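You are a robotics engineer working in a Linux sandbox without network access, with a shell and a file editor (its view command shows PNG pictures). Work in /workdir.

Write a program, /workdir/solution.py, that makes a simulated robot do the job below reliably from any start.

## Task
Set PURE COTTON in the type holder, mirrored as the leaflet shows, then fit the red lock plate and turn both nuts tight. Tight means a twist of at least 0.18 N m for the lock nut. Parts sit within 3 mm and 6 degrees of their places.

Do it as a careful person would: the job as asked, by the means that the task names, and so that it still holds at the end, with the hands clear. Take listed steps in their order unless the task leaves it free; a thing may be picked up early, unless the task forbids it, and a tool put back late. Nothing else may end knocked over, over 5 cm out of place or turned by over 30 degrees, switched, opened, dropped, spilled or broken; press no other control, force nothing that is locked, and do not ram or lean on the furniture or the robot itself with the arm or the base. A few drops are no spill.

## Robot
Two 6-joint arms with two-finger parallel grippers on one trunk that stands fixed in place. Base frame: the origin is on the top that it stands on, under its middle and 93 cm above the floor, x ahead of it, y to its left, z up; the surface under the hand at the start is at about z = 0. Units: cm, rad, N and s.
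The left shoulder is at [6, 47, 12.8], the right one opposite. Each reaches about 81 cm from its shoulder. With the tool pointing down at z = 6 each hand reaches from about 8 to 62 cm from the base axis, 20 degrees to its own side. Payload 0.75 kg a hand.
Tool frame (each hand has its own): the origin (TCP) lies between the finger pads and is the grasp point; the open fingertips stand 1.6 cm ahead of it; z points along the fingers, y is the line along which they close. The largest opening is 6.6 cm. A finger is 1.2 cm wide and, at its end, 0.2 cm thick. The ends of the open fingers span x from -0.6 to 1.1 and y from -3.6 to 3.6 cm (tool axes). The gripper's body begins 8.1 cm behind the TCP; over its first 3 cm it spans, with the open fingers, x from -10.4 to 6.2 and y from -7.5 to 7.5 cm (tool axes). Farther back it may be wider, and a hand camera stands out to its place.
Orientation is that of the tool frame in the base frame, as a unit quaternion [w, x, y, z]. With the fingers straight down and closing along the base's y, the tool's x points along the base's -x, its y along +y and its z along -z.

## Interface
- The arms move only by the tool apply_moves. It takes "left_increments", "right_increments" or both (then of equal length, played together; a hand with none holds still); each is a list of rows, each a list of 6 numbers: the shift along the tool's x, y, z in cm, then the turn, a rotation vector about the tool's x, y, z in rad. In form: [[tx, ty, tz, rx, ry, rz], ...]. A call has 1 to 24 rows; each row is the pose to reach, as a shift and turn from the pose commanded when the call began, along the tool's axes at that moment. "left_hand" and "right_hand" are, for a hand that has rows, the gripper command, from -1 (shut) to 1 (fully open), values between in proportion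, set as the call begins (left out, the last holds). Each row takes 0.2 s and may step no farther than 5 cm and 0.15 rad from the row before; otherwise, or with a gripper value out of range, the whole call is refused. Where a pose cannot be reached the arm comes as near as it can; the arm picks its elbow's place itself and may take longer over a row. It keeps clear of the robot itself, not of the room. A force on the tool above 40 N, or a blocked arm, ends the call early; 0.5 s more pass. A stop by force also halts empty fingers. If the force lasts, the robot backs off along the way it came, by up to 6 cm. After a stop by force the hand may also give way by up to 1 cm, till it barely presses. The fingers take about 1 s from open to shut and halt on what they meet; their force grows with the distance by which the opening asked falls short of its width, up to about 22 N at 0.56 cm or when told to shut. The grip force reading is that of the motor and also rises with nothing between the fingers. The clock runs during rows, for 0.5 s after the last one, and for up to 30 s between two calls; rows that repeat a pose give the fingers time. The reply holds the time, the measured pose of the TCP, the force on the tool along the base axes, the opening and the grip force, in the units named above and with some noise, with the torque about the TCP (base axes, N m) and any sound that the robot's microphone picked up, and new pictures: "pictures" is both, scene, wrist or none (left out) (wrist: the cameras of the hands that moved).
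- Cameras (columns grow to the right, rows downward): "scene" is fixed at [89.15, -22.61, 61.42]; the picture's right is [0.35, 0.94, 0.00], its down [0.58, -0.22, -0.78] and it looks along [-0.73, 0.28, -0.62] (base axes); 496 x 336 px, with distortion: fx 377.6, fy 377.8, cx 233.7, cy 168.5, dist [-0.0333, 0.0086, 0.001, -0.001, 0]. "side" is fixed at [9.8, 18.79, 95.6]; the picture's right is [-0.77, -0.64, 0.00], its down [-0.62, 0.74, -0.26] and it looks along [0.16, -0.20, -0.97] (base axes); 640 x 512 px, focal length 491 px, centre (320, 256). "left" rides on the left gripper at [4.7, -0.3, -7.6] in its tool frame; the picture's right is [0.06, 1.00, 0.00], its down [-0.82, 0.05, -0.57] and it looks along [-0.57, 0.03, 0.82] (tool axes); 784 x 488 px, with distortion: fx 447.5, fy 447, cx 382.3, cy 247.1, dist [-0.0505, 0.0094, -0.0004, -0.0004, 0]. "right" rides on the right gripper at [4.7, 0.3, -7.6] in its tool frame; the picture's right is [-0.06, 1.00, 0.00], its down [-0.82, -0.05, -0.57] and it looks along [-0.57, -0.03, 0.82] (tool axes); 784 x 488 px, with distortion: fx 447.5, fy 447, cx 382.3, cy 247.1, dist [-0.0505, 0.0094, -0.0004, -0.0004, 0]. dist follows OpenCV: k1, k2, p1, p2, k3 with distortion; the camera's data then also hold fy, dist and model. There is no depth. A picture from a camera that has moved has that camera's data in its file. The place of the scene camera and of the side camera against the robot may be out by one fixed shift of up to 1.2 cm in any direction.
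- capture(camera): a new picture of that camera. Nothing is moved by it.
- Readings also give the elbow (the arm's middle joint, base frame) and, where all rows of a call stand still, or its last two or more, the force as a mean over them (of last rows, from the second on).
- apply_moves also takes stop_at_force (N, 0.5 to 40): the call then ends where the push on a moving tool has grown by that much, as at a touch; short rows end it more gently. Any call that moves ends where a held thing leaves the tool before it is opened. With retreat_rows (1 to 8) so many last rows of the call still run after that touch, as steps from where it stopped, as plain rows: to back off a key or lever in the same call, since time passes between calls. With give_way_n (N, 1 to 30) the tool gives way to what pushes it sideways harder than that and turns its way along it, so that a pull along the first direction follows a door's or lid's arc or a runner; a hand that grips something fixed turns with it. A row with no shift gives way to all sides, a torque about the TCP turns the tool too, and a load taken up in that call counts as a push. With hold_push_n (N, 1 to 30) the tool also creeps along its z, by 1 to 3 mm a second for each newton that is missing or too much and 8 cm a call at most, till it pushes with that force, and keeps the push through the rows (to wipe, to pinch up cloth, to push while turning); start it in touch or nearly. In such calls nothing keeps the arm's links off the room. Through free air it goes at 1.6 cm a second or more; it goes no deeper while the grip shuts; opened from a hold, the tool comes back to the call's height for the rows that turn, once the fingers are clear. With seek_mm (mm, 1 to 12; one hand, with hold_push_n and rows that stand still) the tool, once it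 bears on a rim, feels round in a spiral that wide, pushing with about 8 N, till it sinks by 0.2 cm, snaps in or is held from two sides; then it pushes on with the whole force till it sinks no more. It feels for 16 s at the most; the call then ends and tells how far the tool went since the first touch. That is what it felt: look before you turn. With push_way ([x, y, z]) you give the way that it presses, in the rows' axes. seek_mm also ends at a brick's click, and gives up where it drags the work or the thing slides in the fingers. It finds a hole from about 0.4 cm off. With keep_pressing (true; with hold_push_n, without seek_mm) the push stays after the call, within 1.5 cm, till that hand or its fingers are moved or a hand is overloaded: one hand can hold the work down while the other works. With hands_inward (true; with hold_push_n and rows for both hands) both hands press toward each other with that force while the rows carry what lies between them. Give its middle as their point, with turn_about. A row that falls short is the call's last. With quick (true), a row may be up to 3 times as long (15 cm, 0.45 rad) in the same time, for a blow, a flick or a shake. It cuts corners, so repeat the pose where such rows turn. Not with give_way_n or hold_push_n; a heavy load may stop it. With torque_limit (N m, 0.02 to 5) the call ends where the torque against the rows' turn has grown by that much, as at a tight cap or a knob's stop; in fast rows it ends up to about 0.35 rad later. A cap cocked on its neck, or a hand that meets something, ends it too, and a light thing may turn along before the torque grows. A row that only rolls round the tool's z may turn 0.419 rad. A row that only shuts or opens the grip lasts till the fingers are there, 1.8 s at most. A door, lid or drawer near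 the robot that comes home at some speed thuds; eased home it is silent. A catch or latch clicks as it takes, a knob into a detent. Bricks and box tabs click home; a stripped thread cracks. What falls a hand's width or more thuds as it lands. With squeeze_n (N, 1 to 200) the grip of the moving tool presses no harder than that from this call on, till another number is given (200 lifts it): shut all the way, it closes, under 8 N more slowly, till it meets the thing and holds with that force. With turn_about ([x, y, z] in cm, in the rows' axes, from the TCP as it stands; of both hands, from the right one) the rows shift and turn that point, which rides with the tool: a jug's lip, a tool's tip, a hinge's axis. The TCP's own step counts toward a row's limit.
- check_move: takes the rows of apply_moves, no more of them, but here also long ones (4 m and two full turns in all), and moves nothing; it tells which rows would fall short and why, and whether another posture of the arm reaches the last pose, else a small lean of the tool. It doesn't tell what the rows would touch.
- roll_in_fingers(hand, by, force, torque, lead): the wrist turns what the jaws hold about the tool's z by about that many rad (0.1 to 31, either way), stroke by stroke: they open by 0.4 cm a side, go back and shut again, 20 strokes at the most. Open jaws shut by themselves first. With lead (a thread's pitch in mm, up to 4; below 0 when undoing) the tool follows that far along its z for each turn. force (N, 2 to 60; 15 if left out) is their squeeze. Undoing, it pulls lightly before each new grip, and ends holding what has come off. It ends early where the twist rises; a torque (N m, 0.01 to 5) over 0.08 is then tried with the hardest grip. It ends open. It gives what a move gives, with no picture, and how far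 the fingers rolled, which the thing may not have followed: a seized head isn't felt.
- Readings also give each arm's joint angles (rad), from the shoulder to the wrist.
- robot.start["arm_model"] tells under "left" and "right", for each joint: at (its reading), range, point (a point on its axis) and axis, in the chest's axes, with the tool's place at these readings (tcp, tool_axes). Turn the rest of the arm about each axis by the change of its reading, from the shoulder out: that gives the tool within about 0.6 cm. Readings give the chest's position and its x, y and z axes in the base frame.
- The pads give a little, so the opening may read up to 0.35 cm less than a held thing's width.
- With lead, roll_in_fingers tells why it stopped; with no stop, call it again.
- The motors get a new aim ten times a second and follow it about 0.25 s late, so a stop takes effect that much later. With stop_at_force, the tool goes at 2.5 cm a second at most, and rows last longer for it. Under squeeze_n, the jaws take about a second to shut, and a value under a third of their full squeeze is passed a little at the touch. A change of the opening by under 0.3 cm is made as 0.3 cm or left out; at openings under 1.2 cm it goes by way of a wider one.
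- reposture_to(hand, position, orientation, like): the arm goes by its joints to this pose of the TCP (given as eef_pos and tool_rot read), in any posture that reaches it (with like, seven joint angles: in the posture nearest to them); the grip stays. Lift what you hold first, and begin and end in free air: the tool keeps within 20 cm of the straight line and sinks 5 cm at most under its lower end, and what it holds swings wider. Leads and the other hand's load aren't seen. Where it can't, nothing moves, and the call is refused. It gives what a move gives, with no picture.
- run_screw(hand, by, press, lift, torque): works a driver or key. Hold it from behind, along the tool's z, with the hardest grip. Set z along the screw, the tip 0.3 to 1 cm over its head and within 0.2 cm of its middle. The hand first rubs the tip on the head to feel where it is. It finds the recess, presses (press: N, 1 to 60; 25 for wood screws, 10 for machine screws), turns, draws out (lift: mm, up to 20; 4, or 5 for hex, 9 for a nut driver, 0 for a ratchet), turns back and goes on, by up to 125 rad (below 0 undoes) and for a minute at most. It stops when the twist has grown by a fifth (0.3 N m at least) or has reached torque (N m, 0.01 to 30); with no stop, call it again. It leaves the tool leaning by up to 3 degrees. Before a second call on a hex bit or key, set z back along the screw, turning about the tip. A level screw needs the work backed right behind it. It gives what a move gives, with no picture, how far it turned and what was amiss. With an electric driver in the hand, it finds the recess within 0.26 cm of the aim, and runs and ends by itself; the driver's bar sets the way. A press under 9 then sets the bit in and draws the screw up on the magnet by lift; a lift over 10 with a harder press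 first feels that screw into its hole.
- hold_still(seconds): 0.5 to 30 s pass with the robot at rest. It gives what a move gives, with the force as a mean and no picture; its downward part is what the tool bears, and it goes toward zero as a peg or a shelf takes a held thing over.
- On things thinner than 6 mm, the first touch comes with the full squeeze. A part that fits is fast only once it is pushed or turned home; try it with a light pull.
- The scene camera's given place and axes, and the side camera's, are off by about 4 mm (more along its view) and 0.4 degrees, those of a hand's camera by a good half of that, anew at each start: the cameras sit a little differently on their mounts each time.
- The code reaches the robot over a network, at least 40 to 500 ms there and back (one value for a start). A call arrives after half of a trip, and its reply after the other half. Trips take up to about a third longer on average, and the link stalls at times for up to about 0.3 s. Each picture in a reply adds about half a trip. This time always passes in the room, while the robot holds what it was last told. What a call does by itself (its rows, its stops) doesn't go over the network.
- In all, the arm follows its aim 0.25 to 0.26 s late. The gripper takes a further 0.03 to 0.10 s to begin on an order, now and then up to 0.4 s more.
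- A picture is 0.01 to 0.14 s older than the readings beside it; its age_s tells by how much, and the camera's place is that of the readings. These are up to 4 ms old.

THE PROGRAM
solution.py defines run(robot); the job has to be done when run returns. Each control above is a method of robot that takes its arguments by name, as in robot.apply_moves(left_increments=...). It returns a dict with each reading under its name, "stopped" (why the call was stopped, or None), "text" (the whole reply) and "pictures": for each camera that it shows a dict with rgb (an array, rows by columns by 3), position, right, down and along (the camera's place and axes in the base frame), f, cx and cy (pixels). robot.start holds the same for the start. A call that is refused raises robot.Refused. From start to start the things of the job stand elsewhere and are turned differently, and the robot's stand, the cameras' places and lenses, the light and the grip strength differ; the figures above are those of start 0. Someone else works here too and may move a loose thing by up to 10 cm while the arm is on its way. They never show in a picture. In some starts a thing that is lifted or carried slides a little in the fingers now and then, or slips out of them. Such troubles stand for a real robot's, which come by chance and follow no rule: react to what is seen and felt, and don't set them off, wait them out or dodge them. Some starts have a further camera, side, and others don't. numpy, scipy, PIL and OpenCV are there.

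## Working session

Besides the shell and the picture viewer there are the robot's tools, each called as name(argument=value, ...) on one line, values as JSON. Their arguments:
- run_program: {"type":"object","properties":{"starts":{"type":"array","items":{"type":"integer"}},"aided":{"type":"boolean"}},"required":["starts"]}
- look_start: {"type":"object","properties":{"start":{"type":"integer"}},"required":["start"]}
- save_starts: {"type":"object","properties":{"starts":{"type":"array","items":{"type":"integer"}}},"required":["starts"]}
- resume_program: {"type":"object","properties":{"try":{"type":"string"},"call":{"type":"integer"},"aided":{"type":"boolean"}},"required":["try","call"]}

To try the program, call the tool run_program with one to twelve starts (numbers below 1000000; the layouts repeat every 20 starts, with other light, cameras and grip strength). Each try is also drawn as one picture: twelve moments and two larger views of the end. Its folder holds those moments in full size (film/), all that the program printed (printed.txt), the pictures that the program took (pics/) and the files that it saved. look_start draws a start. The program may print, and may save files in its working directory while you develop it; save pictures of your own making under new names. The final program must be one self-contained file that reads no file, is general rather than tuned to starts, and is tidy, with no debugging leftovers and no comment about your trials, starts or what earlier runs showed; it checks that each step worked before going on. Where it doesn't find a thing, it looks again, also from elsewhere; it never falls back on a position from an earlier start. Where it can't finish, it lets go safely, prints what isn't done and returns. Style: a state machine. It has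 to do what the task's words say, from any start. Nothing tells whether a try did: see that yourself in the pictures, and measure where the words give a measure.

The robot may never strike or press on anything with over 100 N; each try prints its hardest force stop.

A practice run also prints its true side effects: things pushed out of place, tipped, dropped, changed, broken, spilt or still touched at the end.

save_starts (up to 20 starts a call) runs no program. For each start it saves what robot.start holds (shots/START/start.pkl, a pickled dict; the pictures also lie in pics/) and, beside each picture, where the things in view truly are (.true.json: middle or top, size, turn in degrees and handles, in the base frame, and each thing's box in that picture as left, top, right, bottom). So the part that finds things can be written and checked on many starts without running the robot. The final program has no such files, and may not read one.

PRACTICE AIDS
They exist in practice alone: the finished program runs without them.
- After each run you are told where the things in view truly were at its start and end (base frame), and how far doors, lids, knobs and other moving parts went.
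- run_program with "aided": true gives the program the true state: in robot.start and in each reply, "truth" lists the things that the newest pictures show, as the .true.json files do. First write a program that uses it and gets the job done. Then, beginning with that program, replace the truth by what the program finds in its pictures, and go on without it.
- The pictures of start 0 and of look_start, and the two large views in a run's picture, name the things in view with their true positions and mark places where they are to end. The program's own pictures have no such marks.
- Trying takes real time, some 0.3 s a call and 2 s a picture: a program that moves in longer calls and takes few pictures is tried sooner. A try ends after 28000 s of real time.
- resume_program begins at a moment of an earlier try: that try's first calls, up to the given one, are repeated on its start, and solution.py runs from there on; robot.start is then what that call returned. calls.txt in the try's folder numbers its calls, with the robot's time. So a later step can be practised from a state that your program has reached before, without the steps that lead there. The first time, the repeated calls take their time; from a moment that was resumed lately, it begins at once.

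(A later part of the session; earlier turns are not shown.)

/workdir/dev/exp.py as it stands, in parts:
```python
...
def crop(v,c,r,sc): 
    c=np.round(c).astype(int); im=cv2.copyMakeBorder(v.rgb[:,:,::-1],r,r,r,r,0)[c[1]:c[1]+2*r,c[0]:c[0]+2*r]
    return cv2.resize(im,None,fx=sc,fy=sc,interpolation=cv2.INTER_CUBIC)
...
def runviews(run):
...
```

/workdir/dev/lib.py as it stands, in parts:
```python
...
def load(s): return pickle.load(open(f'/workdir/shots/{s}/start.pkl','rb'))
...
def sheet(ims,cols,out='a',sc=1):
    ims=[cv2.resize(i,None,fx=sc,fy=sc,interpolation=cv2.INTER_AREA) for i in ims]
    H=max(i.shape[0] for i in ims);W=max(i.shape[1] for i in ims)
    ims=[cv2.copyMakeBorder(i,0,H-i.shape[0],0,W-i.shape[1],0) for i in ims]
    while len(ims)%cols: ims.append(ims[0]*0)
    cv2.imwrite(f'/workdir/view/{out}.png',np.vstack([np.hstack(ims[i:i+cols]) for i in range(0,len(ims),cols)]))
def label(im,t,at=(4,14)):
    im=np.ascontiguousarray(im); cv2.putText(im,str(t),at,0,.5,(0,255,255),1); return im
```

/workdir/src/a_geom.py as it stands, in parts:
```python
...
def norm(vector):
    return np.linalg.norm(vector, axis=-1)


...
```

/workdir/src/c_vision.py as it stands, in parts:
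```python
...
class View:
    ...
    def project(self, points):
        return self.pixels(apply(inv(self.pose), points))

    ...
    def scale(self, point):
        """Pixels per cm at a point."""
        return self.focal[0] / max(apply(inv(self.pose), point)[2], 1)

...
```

```bash
cd /workdir; cat src/i_job.py
```

```text
# ---------------------------------------------------------------- the state machine

class Job(Skills):
    """Each state does one step and returns the next state."""
    NUT_OPENING = 4.8
    TIGHT = 0.24  # N m as the wrist reads it: 0.18 on the nut, and the wrist's own friction

    def __init__(self, robot):
        super().__init__(robot)
        self.tries = collections.Counter()
        self.plan = self.doubtful = self.unseen = self.nut = self.stroke = None
        self.survey_views, self.checked = [], False

    def run(self):
        state = self.prepare
        while state:
            try:
                state = state()
            except (Trouble, self.link.robot.Refused) as trouble:
                print(f'{state.__name__}: {trouble}')
                self.bench.holder_known &= not isinstance(trouble, HolderLost)
                state = self.recover if self.may('recover', 30) else None
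        self.finish()

    def may(self, what, limit):
        self.tries[what] += 1
        return self.tries[what] <= limit

    # Getting to know the bench

    def prepare(self):
        """Find the hand cameras' mounts and the mat, and get one arm out of the way."""
        pictures = self.link.robot.start['pictures']
        for arm in self.arms:
            arm.calibrate_mount(pictures[arm.side])
        mat = find_mat([View(picture) for picture in pictures.values()])
        self.bench = Bench(shift(35, 0, 0) if mat is None else mat, self.calibration)
        self.park(self.arms[1])
        return self.find_holder

    def find_holder(self):
        """Look for the holder from above, and tell its two ends apart."""
        if not self.may('find holder', 10):
            return None
        bench, calibration = self.bench, self.calibration
        for n, (x, y) in enumerate([(-4, -1), (3, 0), (-7, -9), (-7, 9), (7, -9), (7, 9)], self.tries['find holder'] - 1):
            target = apply(bench.mat, (x, y, MAT_TOP))
            bearing = self.bearing_of(target) - n % 3 * 0.7
            rough = find_holder(self.look_at(target, 33, bearing, 15 * DEG), bench.mat)
            if rough is not None:
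                view = self.look_at(rough[:3, 3], 28, bearing + wrap(yaw_of(rough) + np.pi / 2 * n - bearing, np.pi), 25 * DEG)
                rough = find_holder(view, bench.mat)
            if rough is not None:
                cover = [self.see_load(view)] if self.arm.load else []
                matches = []
                for turn in (0, np.pi):
                    calibration.put_holder(rough @ pose(rot(Z * turn)), 1.2)
                    matches.append(self.match_holder(view, cover, by_ends=True))
                worse, best = sorted(matches, key=lambda match: match.score)
                calibration.put_holder(best.holder, 3)
                if best.score > worse.score + 0.1 and self.learn(view, best):
                    bench.holder_known = True
                    return self.choose
        return self.find_holder

    def calibrate(self):
        """Learn the working arm's errors from pictures of the holder from several sides."""
        centre, good = self.bench.holder[:3, 3] + Z, 0
        for bearing, slant, distance in ((0, 40, 21), (70, 30, 22), (130, 40, 19), (-60, 45, 19), (-125, 28, 22), (30, 20, 25), (180, 35, 22)):
            view = self.look_at(centre, distance, self.bearing_of(centre) + bearing * DEG, slant * DEG)
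            good += self.learn(view, self.match_holder(view, by_ends=True))
            if good == 5:
                break
        if good < 4:
            raise HolderLost('the holder was not seen often enough')
        self.arm.calibrated = True
        return self.choose

    def begin_survey(self):
        """Mark the ground on which parts are to be looked for, more of it each time."""
        if not self.may('survey', 8):
            return None
        bench = self.bench
        spots = apply(bench.mat, grid(np.arange(-27.5, 19, 2), np.arange(-26, 35, 2), [2.5]))
        near = beyond_mat(bench.mat, spots) < 3.3 + 3 * (self.tries['survey'] - 1)
        self.unseen, self.survey_views = spots[near & (Terrain(bench.mat, []).over(spots, 0.5) > 0)], []
        bench.forget()
        return self.choose

    def survey(self):
        """Take pictures with the working arm of as much of the unseen ground as it can see well."""
        arm, bench = self.arm, self.bench
        rounds = self.tries['survey']
        targets = apply(bench.mat, grid(np.linspace(-15, 15, 5), np.linspace(-21, 21, 6), [2.5])) + (rounds - 1) % 3
        tools, rays = viewpoints(arm, bench.terrain(), targets, 28 - 3 * ((rounds - 1) % 2))
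        tools = tools[angle_between(rays, -Z) < 28 * DEG]
        shows = arm.would_show(tools, self.unseen)
        last = all(other.surveyed == rounds or other is arm for other in self.arms)
        while True:
            best = (shows.sum(1) / (6 + arm.effort(tools))).argmax()
            if shows[best].sum() < (1 if last else 14):
                break
            self.travel(tools[best], opening=arm.FULL_GAP)
            self.survey_views.append(arm.look())
            self.unseen, shows = self.unseen[~shows[best]], shows[:, ~shows[best]]
        arm.surveyed = rounds
        if not last:
            self.use(next(other for other in self.arms if other is not arm))
            return self.choose
        for view in self.survey_views:
            view.pose = view.camera_model(self.calibration.mean)
        mat = find_mat(self.survey_views)
        bench.mat = bench.mat if mat is None else mat
        for view in self.survey_views:
            bench.observe(view)
        self.unseen, self.survey_views = None, []
        return self.choose

    def inspect(self):
        """Look from several sides at something that does not lie as parts usually do."""
        bench, vague = self.bench, self.doubtful
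        point, outward, outlines, views, part = vague.centre, bench.outward(vague.centre), [], [], None
        others = bench.set_parts() + [other for other in bench.parts if other.sure and other is not vague]
        for turn in (0, 110, -110, 180):
            bearing = np.arctan2(-outward[1], -outward[0]) + turn * DEG
            views.append(self.look_at(point, 17, bearing, 45 * DEG, self.arms, views))
            outline = outline_at(views[-1], point, views[-1].red if vague.kind is PLATE else views[-1].brass, others)
            outlines += [outline] if outline else []
            if len(outlines) > 1:
                part = identify(vague.kind, outlines, outward)
                point = meeting_point(outlines)
                if part and part.kind.fitting:
                    break
            if len(views) - len(outlines) > 1:
                break
        bench.parts.remove(vague)
        if part:
            bench.add(part)
        elif outlines:
            bench.foreign.append(vague)
        return self.choose

    # Deciding

    def choose(self):
        """Decide what has to be done next."""
        bench, places = self.bench, self.bench.open_places()
        if not self.may('step', 200):
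            return None
        if not bench.holder_known:
            return self.find_holder
        if self.arm.load:
            return self.choose_for_load
        if not self.arm.calibrated:
            return self.calibrate
        if self.unseen is not None:
            return self.survey
        if not self.tries['survey']:
            return self.begin_survey
        self.nut = next((place for place in bench.places if place.kind is NUT and place.filled and not place.tight), None)
        if not self.checked and (self.nut or not places or places[0].kind is PLATE):
            return self.check_holder
        if self.nut:
            return self.reach_nut
        return self.choose_part if places else None

    def choose_part(self):
        """Plan for a part that is needed now; failing that, find out more or make room."""
        bench, places = self.bench, self.bench.open_places()
        strays = [part for part in bench.parts if bench.on_holder(part)]
        known = [part for part in strays or bench.parts if part.sure]
        wanted = [part for part in known if strays or any(part.kind is place.kind for place in places)]
        blocks = [part for part in known if not part.kind.fitting and places[0].kind in TYPES.values()]
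        self.plan = self.plan_for(wanted) or self.plan_for(blocks)
        if self.plan:
            return self.approach
        unsure = [part for part in strays or bench.parts if not part.sure and (strays or (part.kind is PLATE) == (places[0].kind is PLATE))]
        if unsure and not wanted:
            self.doubtful = min(unsure, key=lambda part: beyond_mat(bench.mat, part.centre))
            return self.inspect
        for part in wanted + blocks:
            for other in sorted(bench.parts, key=lambda other: norm(other.centre - part.centre))[1:]:
                if norm(other.centre - part.centre) < 4 + other.kind.size.max():
                    self.doubtful, self.plan = other, self.plan_for([other] * other.sure, [])
                    if self.plan or not other.sure:
                        return self.approach if other.sure else self.inspect
        return self.begin_survey

    def plan_for(self, parts, places=None, arms=None):
        """The best plan that takes one of these parts to an open place, or else brings it nearer to that."""
        bench = self.bench
        places = bench.open_places() if places is None else places
        grips = [[grip._replace(cost=grip.cost + 4 * (grip.arm is not self.arm)) for grip in grips_of(bench, arms or self.arms, part)]
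                 for part in parts]
        plans = [plan_fit(bench, some, place) for part, some in zip(parts, grips) for place in places if place.kind is part.kind]
        if not any(plans):
            plans = [plan_put(bench, self.arms, some) for some in grips]
        return min(filter(None, plans), key=lambda plan: plan.cost, default=None)

    def choose_for_load(self):
        """After a hitch, try the same place once more, and else put the part down."""
        bench, plan = self.bench, self.plan
        grips = [plan.grip._replace(hold=self.arm.load.pose)]
        again = plan.place in bench.open_places() and self.may((plan.place, self.tries['pick']), 2)
        self.plan = (again and plan_fit(bench, grips, plan.place)) or plan_put(bench, self.arms, grips, anyhow=True)
        if not self.plan:
            self.plan = plan
            return None
        return self.set_part if self.plan.place else self.put_aside

    # Moving a part

    def approach(self):
        """Hover over the part, look at it from close by and plan again with what is seen."""
        bench, grip = self.bench, self.plan.grip
        self.use(grip.arm)
        hover = grip.part.pose @ grip.tool @ APPROACH
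        self.travel(hover, self.arm.FULL_GAP)
        view = self.arm.look()
        bench.observe(view)
        part = bench.confirm(view, grip.part)
        plan = part and self.plan_for([part], [self.plan.place] if self.plan.place else [], [self.arm])
        if not plan:
            return self.choose
        self.plan = plan
        change = pose_to_twist(inv(hover) @ part.pose @ plan.grip.tool @ APPROACH)
        return self.pick if norm(change[:3]) < 1.6 and norm(change[3:]) < 25 * DEG or not self.may(('approach', self.tries['step']), 2) else self.approach

    def pick(self):
        """Go down round the part, take hold, check the opening and lift."""
        arm, grip = self.arm, self.plan.grip
        part, tool = grip.part, grip.part.pose @ grip.tool
        self.tries['pick'] += 1
        if norm(rotvec(arm.tool[:3, :3].T @ tool[:3, :3])) > 25 * DEG:
            self.travel(tool @ APPROACH)
        arm.nudge(tool @ shift(0, 0, -2.8), 1., opening=grip.opening)
        self.steer(tool @ shift(0, 0, -2.1), (0.15, 0.15, 0.5), 2)
        there = (abs(self.steer(tool, (0.15, 0.15, 0.25), 5)) < (0.4, 0.4, 0.55)).all()
        if there:
            arm.grip(0, rows=4)
        if not there or not -0.4 < arm.gap - np.ptp(part.kind.hull @ grip.hold[1, :3]) < 0.25:
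            self.bench.doubt(part)
            raise Trouble(f'the {part.kind.name} was not gripped')
        self.bench.parts.remove(part)
        arm.load = Part(part.kind, grip.hold.copy())
        arm.lift(Z * 4)
        return self.set_part if self.plan.place else self.put_aside

    def put_aside(self):
        """Put the part down on the mat, and see how it has come to rest."""
        arm, bench, plan = self.arm, self.bench, self.plan
        tool = plan.spot @ inv(plan.grip.hold)
        self.travel(shift(0, 0, 3.5) @ tool)
        self.see_load(arm.look())
        tool[2, 3] += MAT_TOP + 0.03 - apply(tool, arm.load.hull)[:, 2].min()
        self.steer(shift(0, 0, 0.8) @ tool, 0.4, 2)
        self.steer(tool, (0.4, 0.4, 0.15), 3)
        part = levelled(arm.carried, 40 * DEG)
        part.pose[2, 3] += MAT_TOP - part.hull[:, 2].min()
        self.let_go(min(plan.grip.opening + 0.6, arm.FULL_GAP), tool[:3, :3] @ APPROACH[:3, 3])
        bench.add(part)
        bench.observe(arm.look())
        return self.choose

    def set_part(self):
        """Bring the part over its place, and lower it between the rails or onto the studs."""
        arm, place, spot = self.arm, self.plan.place, self.plan.spot
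        holder = self.bench.holder
        aside = 0.5 * (place.kind not in (PLATE, NUT))

        def goal(x, z):
            tool = holder @ shift(x, 0, z) @ spot @ inv(arm.load.pose)
            if not arm.can_reach(tool, 0.1):
                raise Trouble(f'the place of the {place.kind.name} is out of reach')
            return tool

        def offset():
            return (inv(holder) @ arm.carried.pose)[:3, 3] - spot[:3, 3]

        self.travel(goal(aside, place.entry + 3))
        holder = self.sight()
        self.steer(goal(aside, place.entry + 1.1), (0.2, 0.2, 0.4), 2)
        holder = self.sight()
        fine = 0.2 if aside else 0.07, 0.06, 0.25
        self.steer(goal(aside, place.entry + 0.3), fine, 5)
        for _ in range(4):
            arm.nudge(goal(aside, max(place.entry - 0.5, offset()[2] - 0.9)), 0.4)
            if offset()[2] < place.entry - 0.25:
                break
            self.steer(goal(aside, offset()[2]), fine, 2)
        else:
            raise Trouble(f'the {place.kind.name} does not go in')
        if aside:
            self.steer(goal(-0.05, 0.3), (0.09, 0.2, 0.3), 3)
        self.steer(goal(-0.05 * bool(aside), place.depth), (0.12, 0.2, 0.2), 2)
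        holder = self.sight()
        if offset()[2] > place.entry - 0.3:
            raise Trouble(f'the {place.kind.name} has not gone in')
        return self.release

    def release(self):
        """Let the part go in its place, and see that it sits there."""
        place = self.plan.place
        self.let_go(self.arm.gap + (0.5 if place.kind is PLATE else 1.6), Z * 4.5)
        place.filled, place.spot, self.checked = True, self.plan.spot, place.kind is NUT
        self.arm.grip(self.arm.FULL_GAP)
        view = self.arm.look()
        self.verify(view, self.see_holder(view), place)
        return self.choose

    def verify(self, view, holder, place):
        """See that a part sits in its place. If two pictures deny it, it and those after it are loose again."""
        for again in (False, True):
            if again:
                point = apply(holder @ place.spot, place.kind.middle)
                view = self.look_at(point, 16, yaw_of(holder) - np.sign(place.spot[1, 3]) * np.pi / 2, 35 * DEG, earlier=[view])
                holder = self.see_holder(view)
            body, off = self.see_place(view, holder, place)
            if body.score > 0.45 and (abs(off) < place.tolerance).all():
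                return
        print(f'the {place.kind.name} does not sit in its place')
        self.bench.unfill(place, Part(place.kind, body.pose, body.score > 0.6))

    def check_holder(self):
        """Look over everything that has been set, before the plate goes on and at the end."""
        bench = self.bench
        views = []
        for x in (-3, 3):
            point = apply(bench.holder, (x, 0, 3))
            views.append(self.look_at(point, 21, self.bearing_of(point), 10 * DEG))
            holder = self.see_holder(views[-1])
            for place in bench.places:
                if place.filled and (place.spot[0, 3] < 0) == (x < 0) and views[-1].sees(views[-1].project(apply(holder @ place.spot, place.kind.hull))).mean() > 0.8:
                    self.verify(views[-1], holder, place)
        self.checked = True
        return self.choose

    # Turning a nut

    def reach_nut(self):
        """Bring the open fingers down beside the nut, with the wrist wound back."""
        foot = (self.bench.holder @ self.nut.spot)[:3, 3] + Z * 0.5
        cost, tools, arm = min(((*self.over_nut(arm, foot), arm) for arm in self.arms), key=lambda o: o[0] + 0.01 * (o[2] is not self.arm))
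        if tools is None:
            raise Trouble('the nut is out of reach')
        self.use(arm)
        self.stroke = arm.hand_of * arm.joints_for(tools[[0, -1]])[:, 5]
        self.travel(tools[0] @ shift(0, 0, -3.5), self.NUT_OPENING)
        self.centre_on_nut(1.9, 0.3)
        return self.run_nut_down

    def centre_on_nut(self, height, within):
        """Bring the tips of the open fingers round the nut, so high over the plate."""
        view = self.arm.look()
        seat = self.see_holder(view) @ self.nut.spot
        body = max((fitted(view, NUT, seat @ shift(0, 0, z), (0.3, 0.3, 0.15, 0.02, 0.02, 0), (9, 5, 3, 2)) for z in (0, 0.3, 0.6)),
                   key=lambda body: body.score)
        if body.score < 0.45 or norm((body.pose - seat)[:2, 3]) > 0.6:
            self.checked = False
            raise Trouble('the nut is not on its stud')
        target = pose(self.arm.tool[:3, :3], (*body.pose[:2, 3], seat[2, 3] + height)) @ shift(0, 0, -TIP[2])
        if (abs(self.steer(target, (within, within, 0.22), 5)) > within + 0.3).any():
            raise Trouble('the fingers do not come round the nut')

    def grip_nut(self, roll):
        """Wind the open hand to a roll, centre it on the nut and shut."""
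        arm = self.arm
        arm.roll(roll - arm.rolled, 0.4)
        self.centre_on_nut(0.6, 0.1)
        arm.grip(0, rows=4)
        if not 2.05 < arm.gap < 2.65:
            raise Trouble('the nut was not gripped')

    def run_nut_down(self):
        """One long stroke, which ends early where the nut meets the plate."""
        arm = self.arm
        if not self.may(('stroke', self.nut), 30):
            return None
        self.grip_nut(self.stroke[0])
        stopped = arm.roll(self.stroke[1] - self.stroke[0], 0.27, torque_limit=0.08)
        seated = stopped or arm.twist > self.TIGHT
        arm.grip(self.NUT_OPENING)
        return self.tighten_nut if seated else self.run_nut_down

    def tighten_nut(self):
        """Short strokes till the nut withstands the twist. How well the pads hold changes from grip to grip."""
        arm, twists = self.arm, []
        roll = np.clip(arm.rolled - 0.4, self.stroke[0], self.stroke[1] - 0.9)
        while len(twists) < 6 and max(twists, default=0) < self.TIGHT + 0.06:
            self.grip_nut(roll + 0.15 * (len(twists) % 3))
            arm.roll(0.41, 0.41)
            twists.append(arm.twist)
            arm.grip(self.NUT_OPENING)
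            if len(twists) > 1 and max(twists) < 0.13:
                return self.run_nut_down
        self.nut.tight, self.checked = max(twists) > self.TIGHT, False
        if not self.nut.tight and self.may(('tighten', self.nut), 3):
            return self.tighten_nut
        arm.lift(Z * 5)
        return self.choose if self.nut.tight else None

    # Hitches and the end

    def recover(self):
        """Get the hand free. A part that has left the fingers is looked for again."""
        arm = self.arm
        lost = arm.load
        arm.load = None
        arm.grip(None)
        if lost and arm.gap > 1.2:
            arm.load = lost
        else:
            arm.grip(min(max(arm.gap, 2.2) + 1.5, arm.FULL_GAP))
        if self.bench.terrain().headroom(arm.tool, arm.gap, arm.load) < 3:
            arm.lift(Z * 4.5)
        return self.begin_survey if lost and not arm.load else self.choose

    def finish(self):
        """Put down what is still held, take the hands away and tell what is not done."""
        for step in (self.put_down, lambda: self.park(self.arm)):
            try:
                step()
            except (Trouble, self.link.robot.Refused) as trouble:
                print(f'finish: {trouble}')
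        undone = [f'the {p.kind.name} is not ' + ('tight' if p.filled else 'in its place')
                  for p in self.bench.places if not p.filled or p.kind is NUT and not p.tight]
        print('Not done: ' + '; '.join(undone) + '.' if undone else 'The type is set, the plate is fitted and both nuts are tight.')

    def put_down(self):
        arm = self.arm
        if arm.load:
            self.plan = plan_put(self.bench, self.arms, [self.plan.grip], anyhow=True)
            if self.plan:
                self.put_aside()
        elif self.bench.terrain().headroom(arm.tool, arm.gap) < 2:
            self.let_go(max(arm.gap, self.NUT_OPENING), Z * 5)


def run(robot):
    Job(robot).run()
```

```bash
cd /workdir; cat dev/exp.py dev/x4.py dev/t22.py dev/t39.py; python3 dev/t39.py
```

```text
import sys; sys.path.insert(0,'/workdir/dev')
from lib import *
DOWN=np.diag([-1.,1,-1])
def toolR(yaw=0,pitch=0): return rot(Z*yaw*DEG)@DOWN@rot(Y*pitch*DEG)
class Rec:
    """logs every call"""
    def __init__(s,robot): s._r=robot; s.log=[]; s.start=robot.start; s.Refused=robot.Refused; s.tag=''; s.truth={}; s.note(robot.start)
    def note(s,r):
        if r.get('truth'): s.last_truth=r['truth']
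    def __getattr__(s,n):
        f=getattr(s._r,n)
        def g(**k):
            r=f(**k); s.note(r); s.log.append((s.tag,n,k,{a:b for a,b in r.items() if a!='pictures'})); return r
        return g
class E:
    def __init__(s,robot,cal=None):
        s.robot=Rec(robot); s.link=Link(s.robot); s.cal=Calibration(); s.views=[]
        if cal: s.cal.mean,s.cal.covariance=pickle.load(open(cal,'rb'))
        s.arms={h:Arm(h,s.link,s.cal) for h in('left','right')}
        s.things=robot.start.get('truth')
        if not cal:
            for h,a in s.arms.items(): print('mount',h,a.calibrate_mount(robot.start['pictures'][h]))
            t=s.find('holder')[0]; s.cal.put_holder(flat_pose(*t['centre'][:2],0,t['yaw']*DEG),1.)
    def find(s,n): return [t for t in s.things if n in t['name']]
    def look(s,a,tag=''):
        v=a.look(); v.tag=tag; v.gap=a.gap; v.mount=a.mount(); v.tool=a.tool; v.q=a.read_joints(); v.cmd=a.command; v.readp=a.read_pose()
        s.views.append({k:x for k,x in v.__dict__.items() if k not in('tone','camera_model','_strength')}); s.views[-1]['truth']=s.robot.last_truth
        return v
    def see_holder(s,a,tag='cal',cover=(),v=None):
        v=v or s.look(a,tag); cal=s.cal
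        predict=lambda m: inv(cal.holder(m))@v.camera_model(m)
        sp=cal.spread(predict); b=Body(HOLDER,cal.holder()); d=norm(v.pose[:3,3]-b.pose[:3,3])
        reach=int(np.clip(2.5*v.focal[0]*np.hypot(sp[:2].max()/d,sp[3:5].max()),9,66)); n=int(2.5*sp[5]/(1.5*DEG))
        best=(0,None,None)
        for g in camera_guesses(v,[b],reach,np.arange(-n,n+1)*1.5*DEG,4,cover):
            c,info=fit(v,[b],sp*2,(10,7,5,3,2,2) if reach>25 else (5,3,2,2),g,cover)
            if b.score>best[0]: best=(b.score,c,info)
        ok=best[0]>.6 and cal.update(predict,inv(b.pose)@best[1],best[2],cal.PLAY)
        print(tag,a.side,'reach',reach,n,'score %.2f'%best[0],ok,'miss',pose_to_twist(inv(v.pose)@best[1])*[1,1,1,57,57,57],'holder',cal.mean[24:]*[1,1,57.3])
        s.views[-1]['fitted']=best[1]; s.views[-1]['holder']=b.pose
        return best
    def aim(s,a,p,R,dist,row=110):
        ray=a.mount()[:3,:3]@unit(np.array([0,(row-247)/447,1]))
        return pose(R,np.array(p)-R@(a.mount()[:3,3]+ray*dist))
    def park(s,a): a.move(pose(toolR(0),[24,30 if a.side=='left' else -30,20]))
    def calibrate(s,a):
        H=s.cal.holder()[:3,3]; base=np.degrees(np.arctan2(*(H-a.kinematics.shoulder)[1::-1]))
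        for yaw,pitch,roll,d in((0,10,0,24),(-70,0,12,20),(-140,15,0,22),(-30,25,-15,19),(70,0,-12,19),(140,15,0,22)):
            R=toolR(base+yaw,pitch)@rot(X*roll*DEG); T=s.aim(a,H+Z,R,d)
            if not a.can_reach(T): print('skip',yaw); continue
            a.move(T); s.see_holder(a)
    def save(s):
        pickle.dump(s.views,open('views.pkl','wb')); pickle.dump(s.robot.log,open('calls.pkl','wb')); pickle.dump((s.cal.mean,s.cal.covariance),open('cal.pkl','wb'))
def loadviews(run):
    out=[]
    for d in pickle.load(open(f'/workdir/runs/{run}/views.pkl','rb')):
        v=View.__new__(View); v.__dict__.update(d); v.tone=np.sqrt(v.rgb.astype(np.float32)+12); v._strength=None; out.append(v)
    return out
def rect(v,T,xs,ys,axes=(0,1)):
    g=np.zeros((len(ys),len(xs),3)); g[...,axes[0]]=xs[None]; g[...,axes[1]]=ys[:,None]
    return v.sample(v.rgb,v.project(apply(T,g)))
def truth(s):
    import json
    return json.load(open(f'/workdir/shots/{s%20}/pics/000_scene.true.json'))['things']
def crop(v,c,r,sc): 
    c=np.round(c).astype(int); im=cv2.copyMakeBorder(v.rgb[:,:,::-1],r,r,r,r,0)[c[1]:c[1]+2*r,c[0]:c[0]+2*r]
    return cv2.resize(im,None,fx=sc,fy=sc,interpolation=cv2.INTER_CUBIC)
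def kind(n): return TYPES['diamond'] if 'diamond' in n else TYPES[n[7].upper()] if 'type' in n else PLATE if 'plate' in n else NUT
def grip_pose(flip,pitch,h): return shift(0,0,h+.53*abs(np.sin(pitch*DEG)))@pose(toolR(180*flip,pitch))@shift(*-TIP)
def st(a,tag,target=None,r=None):
    T=a.tool; s=f"{tag} t={a.link.reading['time']:.1f} F={a.read('contact_force')} gap={a.gap} gf={a.read('grip_force')} lag={(a.read_pose()[:3,3]-a.command[:3,3])}"
    if target is not None: s+=f" err={T[:3,3]-target[:3,3]} {rotvec(T[:3,:3]@target[:3,:3].T)/DEG}"
    print(s,a.link.reading.get('stopped') or '')
def refine(v,k,T,spread,reach=24,cover=()):
    b=Body(k.shape,T,spread); best=None
    for g in camera_guesses(v,[b],reach,keep=3,cover=cover):
        M=v.pose@inv(g)@T; bb=Body(k.shape,pose(T[:3,:3],np.r_[M[:2,3],T[2,3]]),spread); fit(v,[bb],None,(6,4,3,2),cover=cover)
        if best is None or bb.score>best.score: best=bb
    return best
def runviews(run):
    import glob
    out=[]
    run=sorted(glob.glob(f'/workdir/runs/{run}'))[0]
    for d in pickle.load(open(f'{run}/views.pkl','rb')):
        v=View.__new__(View); v.d=d; v.K=d['K']; v.focal=np.array([v.K[0,0],v.K[1,1]]); v.rgb=cv2.imdecode(d['jpg'],1); v.size=np.array(v.rgb.shape[1::-1])
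        v.pose=d['pose']; v.clear=np.unpackbits(d['clear'])[:v.rgb.shape[0]*v.rgb.shape[1]].reshape(v.rgb.shape[:2])>0
        v.tone=np.sqrt(v.rgb.astype(np.float32)+12); v._strength=None; v.sort_colours(); out.append(v)
    return out
def run(robot):
    LOG['cpu'] = time.process_time(); LOG['job'] = j = Job(Spy(robot)); things = robot.start['truth']
    try:
        state = j.prepare
        while not (j.tries['survey'] and j.unseen is None): state = state()
        b = j.bench
        odd = [np.array(t['centre']) for t in things if t['tilt'] > 2]
        cands = [p.centre for p in b.parts if not p.sure]
        cands += [c for c in odd if not any(norm(c - o) < 2.5 for o in cands)]
        for c in sorted(cands, key=lambda c: -c[1]):
            real = any(norm(c - np.array(t['centre'])) < 2.5 for t in things); lying = any(norm(c - o) < 2.5 for o in odd)
            print('candidate', c, real, lying); out = b.outward(c); views = []
            for turn, slant in [(30, 28), (140, 45), (-90, 45), (200, 45)][:4 if lying else 2 if real else 1]:
                LOG['state'] = f'cand {c[0]:.2f} {c[1]:.2f} {c[2]:.2f} {turn}'
                try: views.append(j.look_at(c, 17, np.arctan2(-out[1], -out[0]) + turn * DEG, slant * DEG, j.arms, views))
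                except Trouble as e: print(e)
    except Exception: traceback.print_exc(file=__import__('sys').stdout)
    pickle.dump(LOG['views'], open('views.pkl', 'wb')); pickle.dump(LOG['moves'], open('moves.pkl', 'wb')); pickle.dump(things, open('things.pkl', 'wb'))
from exp import *
# offline planner test on true layouts
def world(s):
    st=load(s); robot=type('R',(),{'start':st}); j=Job(robot); T=truth(s)
    m=find_mat([View(p) for p in st['pictures'].values()]); m=shift(32.3,-4.3,0) if m[0,3]<35 else shift(37.5,.5,0)
    j.bench=b=Bench(m,j.calibration); h=T[0]; j.calibration.put_holder(flat_pose(*h['centre'][:2],0,h['yaw']*DEG),.1); b.holder_known=True
    for t in T[1:]:
        k=kind(t['name']); c=np.array(t['centre']); R=rot(Z*t['yaw']*DEG)
        if t['tilt']>3:
            out=unit(np.array([beyond_mat(m,c+d*.1)-beyond_mat(m,c) for d in(X,Y)]+[0]))
            opts=[R@rot(ax*sg*t['tilt']*DEG) for ax in(X,Y) for sg in(1,-1)]; R=max(opts,key=lambda r:r[:,2]@out)
        else: c[2]=MAT_TOP+k.middle[2]
        b.parts.append(Part(k,pose(R,c)@shift(*-k.middle)))
    return j
if __name__=='__main__':
  for s in range(20):
    j=world(s); b=j.bench; out=[]; t0=time.time()
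    for place in b.places:
        p=next(p for p in b.parts if p.kind is place.kind); txt=p.kind.name[:1] if p.kind not in(NUT,PLATE) else p.kind.name[5:]
        for step in range(4):
            g=grips_of(b,j.arms,p); plan=plan_fit(b,g,place)
            if plan: txt+=f":{plan.grip.arm.side[0]}{angle_between((p.pose@plan.grip.tool)[:3,2],-Z)/DEG:.0f}"; break
            plan=plan_put(b,j.arms,g)
            if not plan: txt+=f':FAIL({len(g)})'; break
            txt+=f":put{plan.grip.arm.side[0]}{angle_between((p.pose@plan.grip.tool)[:3,2],-Z)/DEG:.0f}/{angle_between((plan.spot@inv(plan.grip.hold))[:3,2],-Z)/DEG:.0f}"
            p.pose=plan.spot; levelled(p,.7); p.pose[2,3]+=MAT_TOP-p.hull[:,2].min()
        b.parts.remove(p); place.filled=True; out.append(txt)
    print(s,'%.0fs'%(time.time()-t0),' '.join(out))
from exp import *
for s in range(20):
    st=load(s); mat=find_mat([View(p) for p in st['pictures'].values()])
    odd=[f"{t['name'].replace('letter ','').replace(' type','')}{t['centre']}t{t['tilt']:.0f} out{beyond_mat(mat,np.array(t['centre'])):.1f} own{np.round(apply(inv(mat),t['centre'])[:2])}" for t in truth(s) if t['tilt']>2 or ('holder' not in t['name'] and beyond_mat(mat,np.array(t['centre']))>-.5)]
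    print(s,mat[:2,3],round(yaw_of(mat)/DEG),'; '.join(odd))
0 [30.25 -4.  ] 0 diamond[20.3, 20.9, 1.1]t90 out1.9 own[-10.  25.]; r[51.8, 9.3, 1.1]t90 out5.0 own[22. 13.]; t[46.6, -23.5, 2.3]t0 out-0.1 own[ 16. -20.]
1 [37.75  1.  ] 0 r[18.5, 4.8, 0.9]t90 out2.8 own[-19.   4.]
2 [38.75  0.75] 0 o[22.0, -18.1, 2.3]t0 out0.2 own[-17. -19.]
3 [37.25  0.25] 0 n[28.8, -22.3, 2.3]t0 out-0.4 own[ -8. -23.]; t[18.4, -20.8, 0.8]t90 out2.4 own[-19. -21.]; t[18.4, 24.3, 1.1]t90 out2.6 own[-19.  24.]; lock nut[20.1, 6.5, 1.1]t43 out0.6 own[-17.   6.]
4 [38.    1.25] 0 e[23.6, -25.5, 1.1]t90 out3.8 own[-14. -27.]; lock plate[20.2, 22.2, 1.3]t19 out1.3 own[-18.  21.]
5 [32.   -4.25] 0 e[48.5, -11.3, 2.3]t0 out0.0 own[16. -7.]; o[13.9, 5.6, 1.0]t90 out1.6 own[-18.  10.]
6 [36.5  1.5] 0 u[23.1, -21.8, 2.3]t0 out0.3 own[-13. -23.]; p[55.9, -5.9, 0.9]t90 out2.9 own[19. -7.]; n[18.3, -17.0, 1.1]t90 out1.7 own[-18. -18.]
7 [32.75 -4.25] 0 e[30.3, -30.0, 0.8]t90 out2.8 own[ -2. -26.]; r[13.6, 17.1, 0.9]t90 out2.6 own[-19.  21.]; t[39.9, -27.3, 2.3]t0 out0.1 own[  7. -23.]
8 [31.5  -4.25] 0 e[48.2, -12.2, 2.3]t0 out0.2 own[17. -8.]; u[13.2, -11.8, 1.1]t90 out1.8 own[-18.  -8.]; diamond[13.3, -23.6, 1.1]t90 out1.7 own[-18. -19.]; o[28.8, -30.1, 1.1]t90 out2.9 own[ -3. -26.]; c[13.4, -4.8, 0.9]t90 out1.6 own[-18.  -1.]
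9 [36.5  0.5] 0 r[55.6, 12.1, 0.9]t90 out2.6 own[19. 12.]; p[18.8, -9.3, 1.1]t90 out1.2 own[-18. -10.]; t[53.6, -0.3, 2.3]t0 out0.6 own[17. -1.]
10 [32.5  -4.25] 0 
11 [38.    0.25] 0 u[32.8, -25.1, 1.1]t90 out2.4 own[ -5. -25.]; n[41.5, -24.9, 1.0]t90 out2.1 own[  4. -25.]; t[46.6, 23.2, 2.3]t0 out-0.1 own[ 9. 23.]
12 [36.25  0.  ] 0 n[53.1, -5.5, 2.3]t0 out0.4 own[17. -6.]; o[18.6, 13.2, 1.0]t90 out1.1 own[-18.  13.]
13 [33.  -4.5] 0 diamond[31.5, -29.9, 1.1]t90 out2.4 own[ -2. -25.]; t[27.0, 18.1, 2.3]t0 out-0.4 own[-6. 23.]
14 [37.25  1.  ] 0 diamond[18.6, 21.0, 1.0]t90 out2.1 own[-19.  20.]; r[30.5, 25.8, 0.9]t90 out1.8 own[-7. 25.]; n[40.9, -24.8, 1.0]t90 out2.8 own[  4. -26.]; lock plate[21.2, 10.3, 1.6]t0 out-0.4 own[-16.   9.]
15 [32.75 -4.25] 0 e[16.6, -23.9, 2.3]t0 out-0.4 own[-16. -20.]; t[16.3, 13.5, 2.3]t0 out-0.1 own[-16.  18.]; o[16.2, 7.6, 2.3]t0 out0.1 own[-17.  12.]; c[13.8, -11.7, 0.9]t90 out2.4 own[-19.  -7.]
16 [37.75  0.75] 0 n[18.9, -16.6, 1.0]t90 out2.4 own[-19. -17.]
17 [37.75  0.5 ] 0 u[33.0, -25.1, 1.1]t90 out2.6 own[ -5. -26.]; p[25.9, 26.0, 0.9]t90 out2.5 own[-12.  26.]; t[39.1, -25.2, 0.8]t90 out2.7 own[  1. -26.]
18 [36.    0.75] 0 r[18.6, 18.6, 0.9]t90 out0.9 own[-17.  18.]; p[18.6, -0.7, 0.9]t90 out0.9 own[-17.  -1.]; lock nut[53.1, 15.1, 1.8]t0 out0.6 own[17. 14.]
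19 [31.5 -4. ] 0 diamond[47.8, 3.0, 2.3]t0 out-0.2 own[16.  7.]; diamond[47.8, -19.3, 2.3]t0 out-0.2 own[ 16. -15.]; o[13.3, 3.8, 1.1]t90 out1.7 own[-18.   8.]
```

```bash
cd /workdir; cat > dev/t41.py <<'EOF'
from exp import *
# crops of the inspection views around lying parts
runs=sys.argv[1:]
ims=[]
for s in runs:
    V=runviews(f'020_start{s}'); things=pickle.load(open(f'/workdir/runs/020_start{s}/things.pkl','rb'))
    for v in V:
        if v.d['state'].startswith('cand'):
            c=np.array(v.d['state'].split()[1:4],float)
            t=min(things,key=lambda t:norm(np.array(t['centre'])-c))
            if t['tilt']>2 and norm(np.array(t['centre'])-c)<3:
                r=int(2.8*v.scale(c)); im=cv2.resize(crop(v,v.project(np.array(t['centre'])),r,1),(200,200),interpolation=cv2.INTER_CUBIC)
                ims.append(label(im,f"{s} {t['name'][7:9]} {v.d['state'].split()[4]}"))
print(len(ims))
sheet(ims,8)
EOF
cd dev; python3 t41.py 103 104 106 100 108; python3 -c "
import pickle
print(pickle.load(open('/workdir/runs/020_start103/things.pkl','rb'))[:4])"
```

```text
52
[{'name': 'type holder', 'centre': [32.8, 5.9, 2.7], 'size': [17.8, 9.2, 3.1], 'yaw': -176.0, 'tilt': 0, 'foot_top_z': [1.1, 4.2]}, {'name': 'diamond type', 'centre': [42.1, -8.1, 2.3], 'size': [2.1, 2.2, 2.3], 'yaw': -175.0, 'tilt': 0, 'foot_top_z': [1.1, 3.4]}, {'name': 'letter e type', 'centre': [37.8, -2.1, 2.3], 'size': [1.6, 2.2, 2.3], 'yaw': 109.0, 'tilt': 0, 'foot_top_z': [1.1, 3.4]}, {'name': 'letter r type', 'centre': [46.7, 1.0, 2.3], 'size': [1.8, 2.2, 2.3], 'yaw': -140.0, 'tilt': 0, 'foot_top_z': [1.1, 3.4]}]
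```

View /workdir/view/a.png

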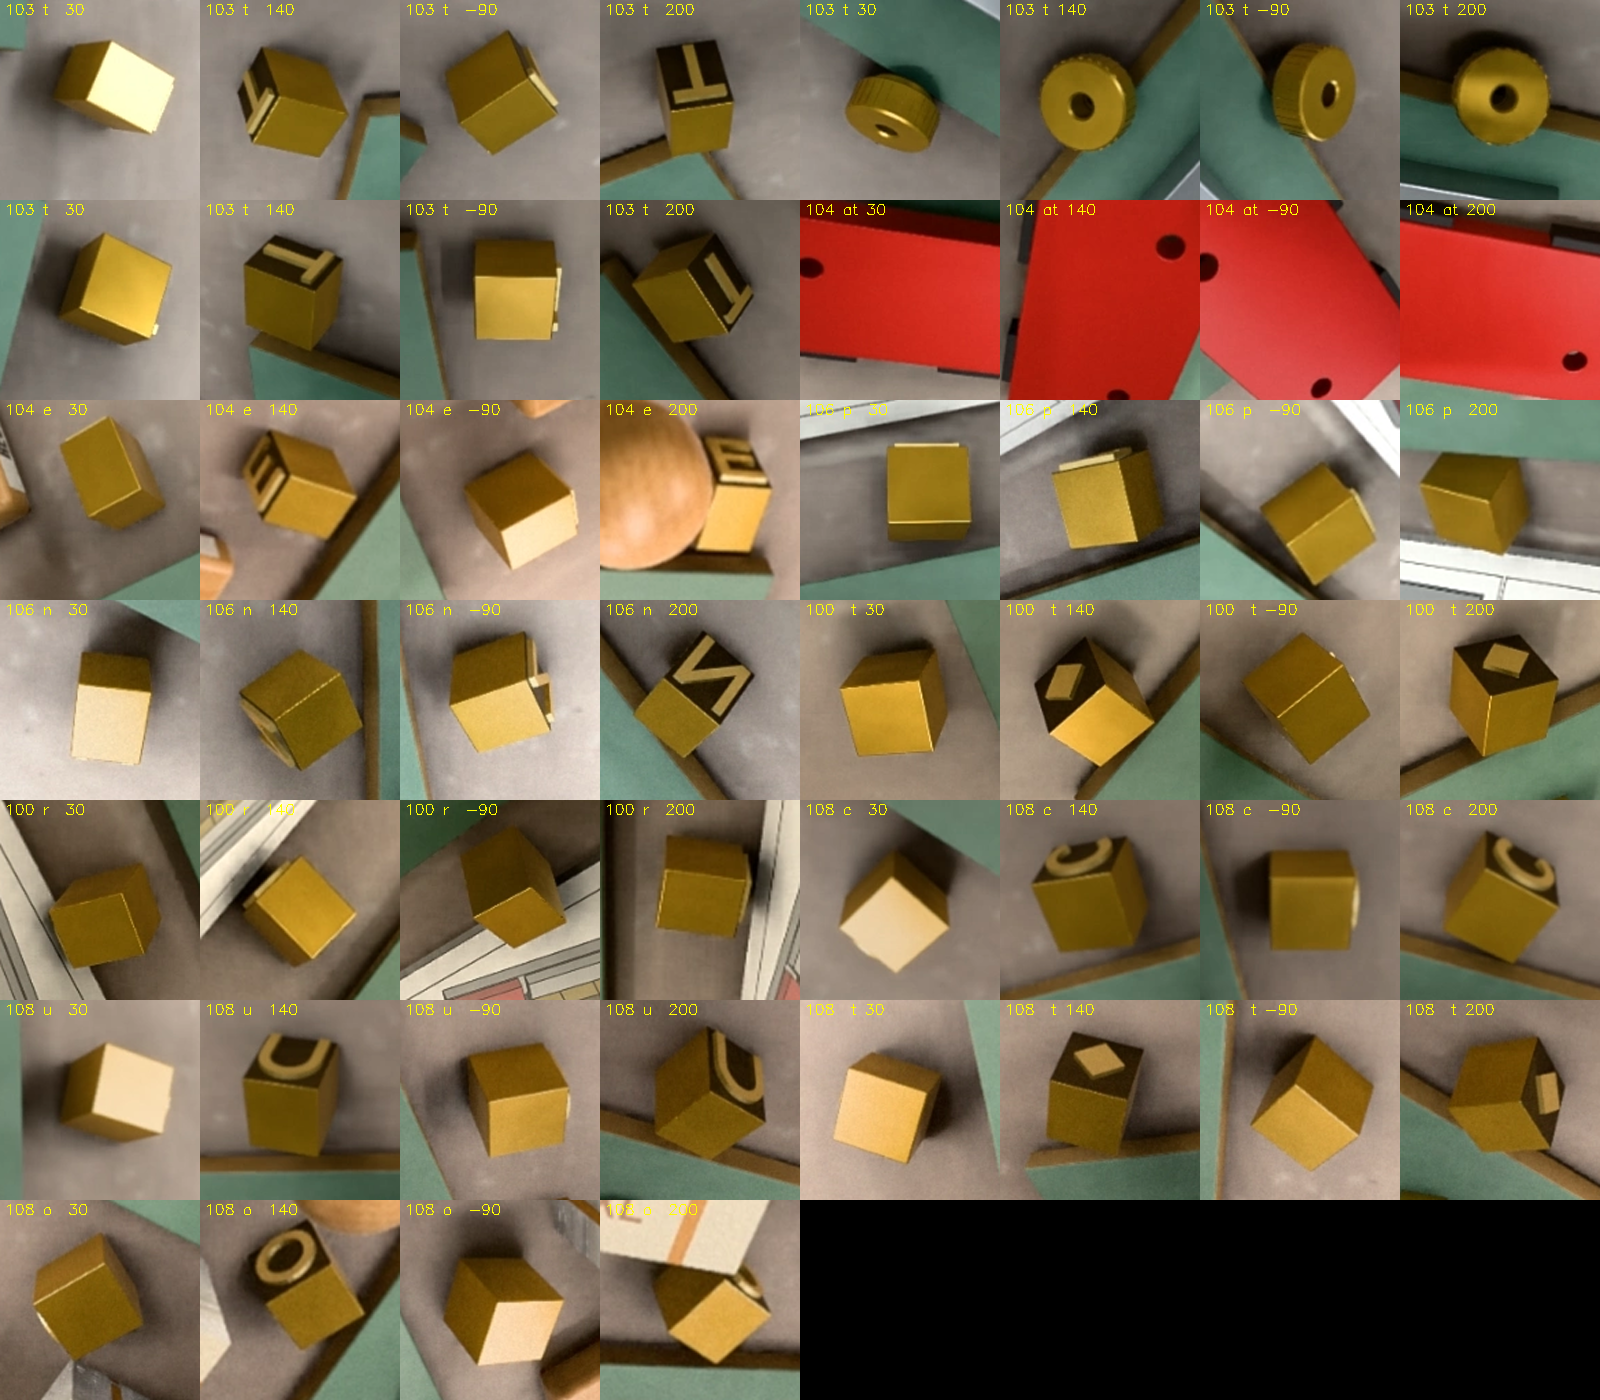

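```bash
cd /workdir; cat > dev/t42.py <<'EOF'
from exp import *
# survey views with masks
s=sys.argv[1]
V=[v for v in runviews(f'020_start{s}') if v.d['state']=='survey']
ims=[]
for v in V:
    im=v.rgb[:,:,::-1].copy()
    c,_=cv2.findContours(np.uint8(v.brass),cv2.RETR_LIST,cv2.CHAIN_APPROX_NONE); cv2.drawContours(im,c,-1,(255,0,255),1)
    ims.append(im)
print(len(ims))
sheet(ims,3,sc=.8)
EOF
cd dev; python3 t42.py 106
```

```text
10
```

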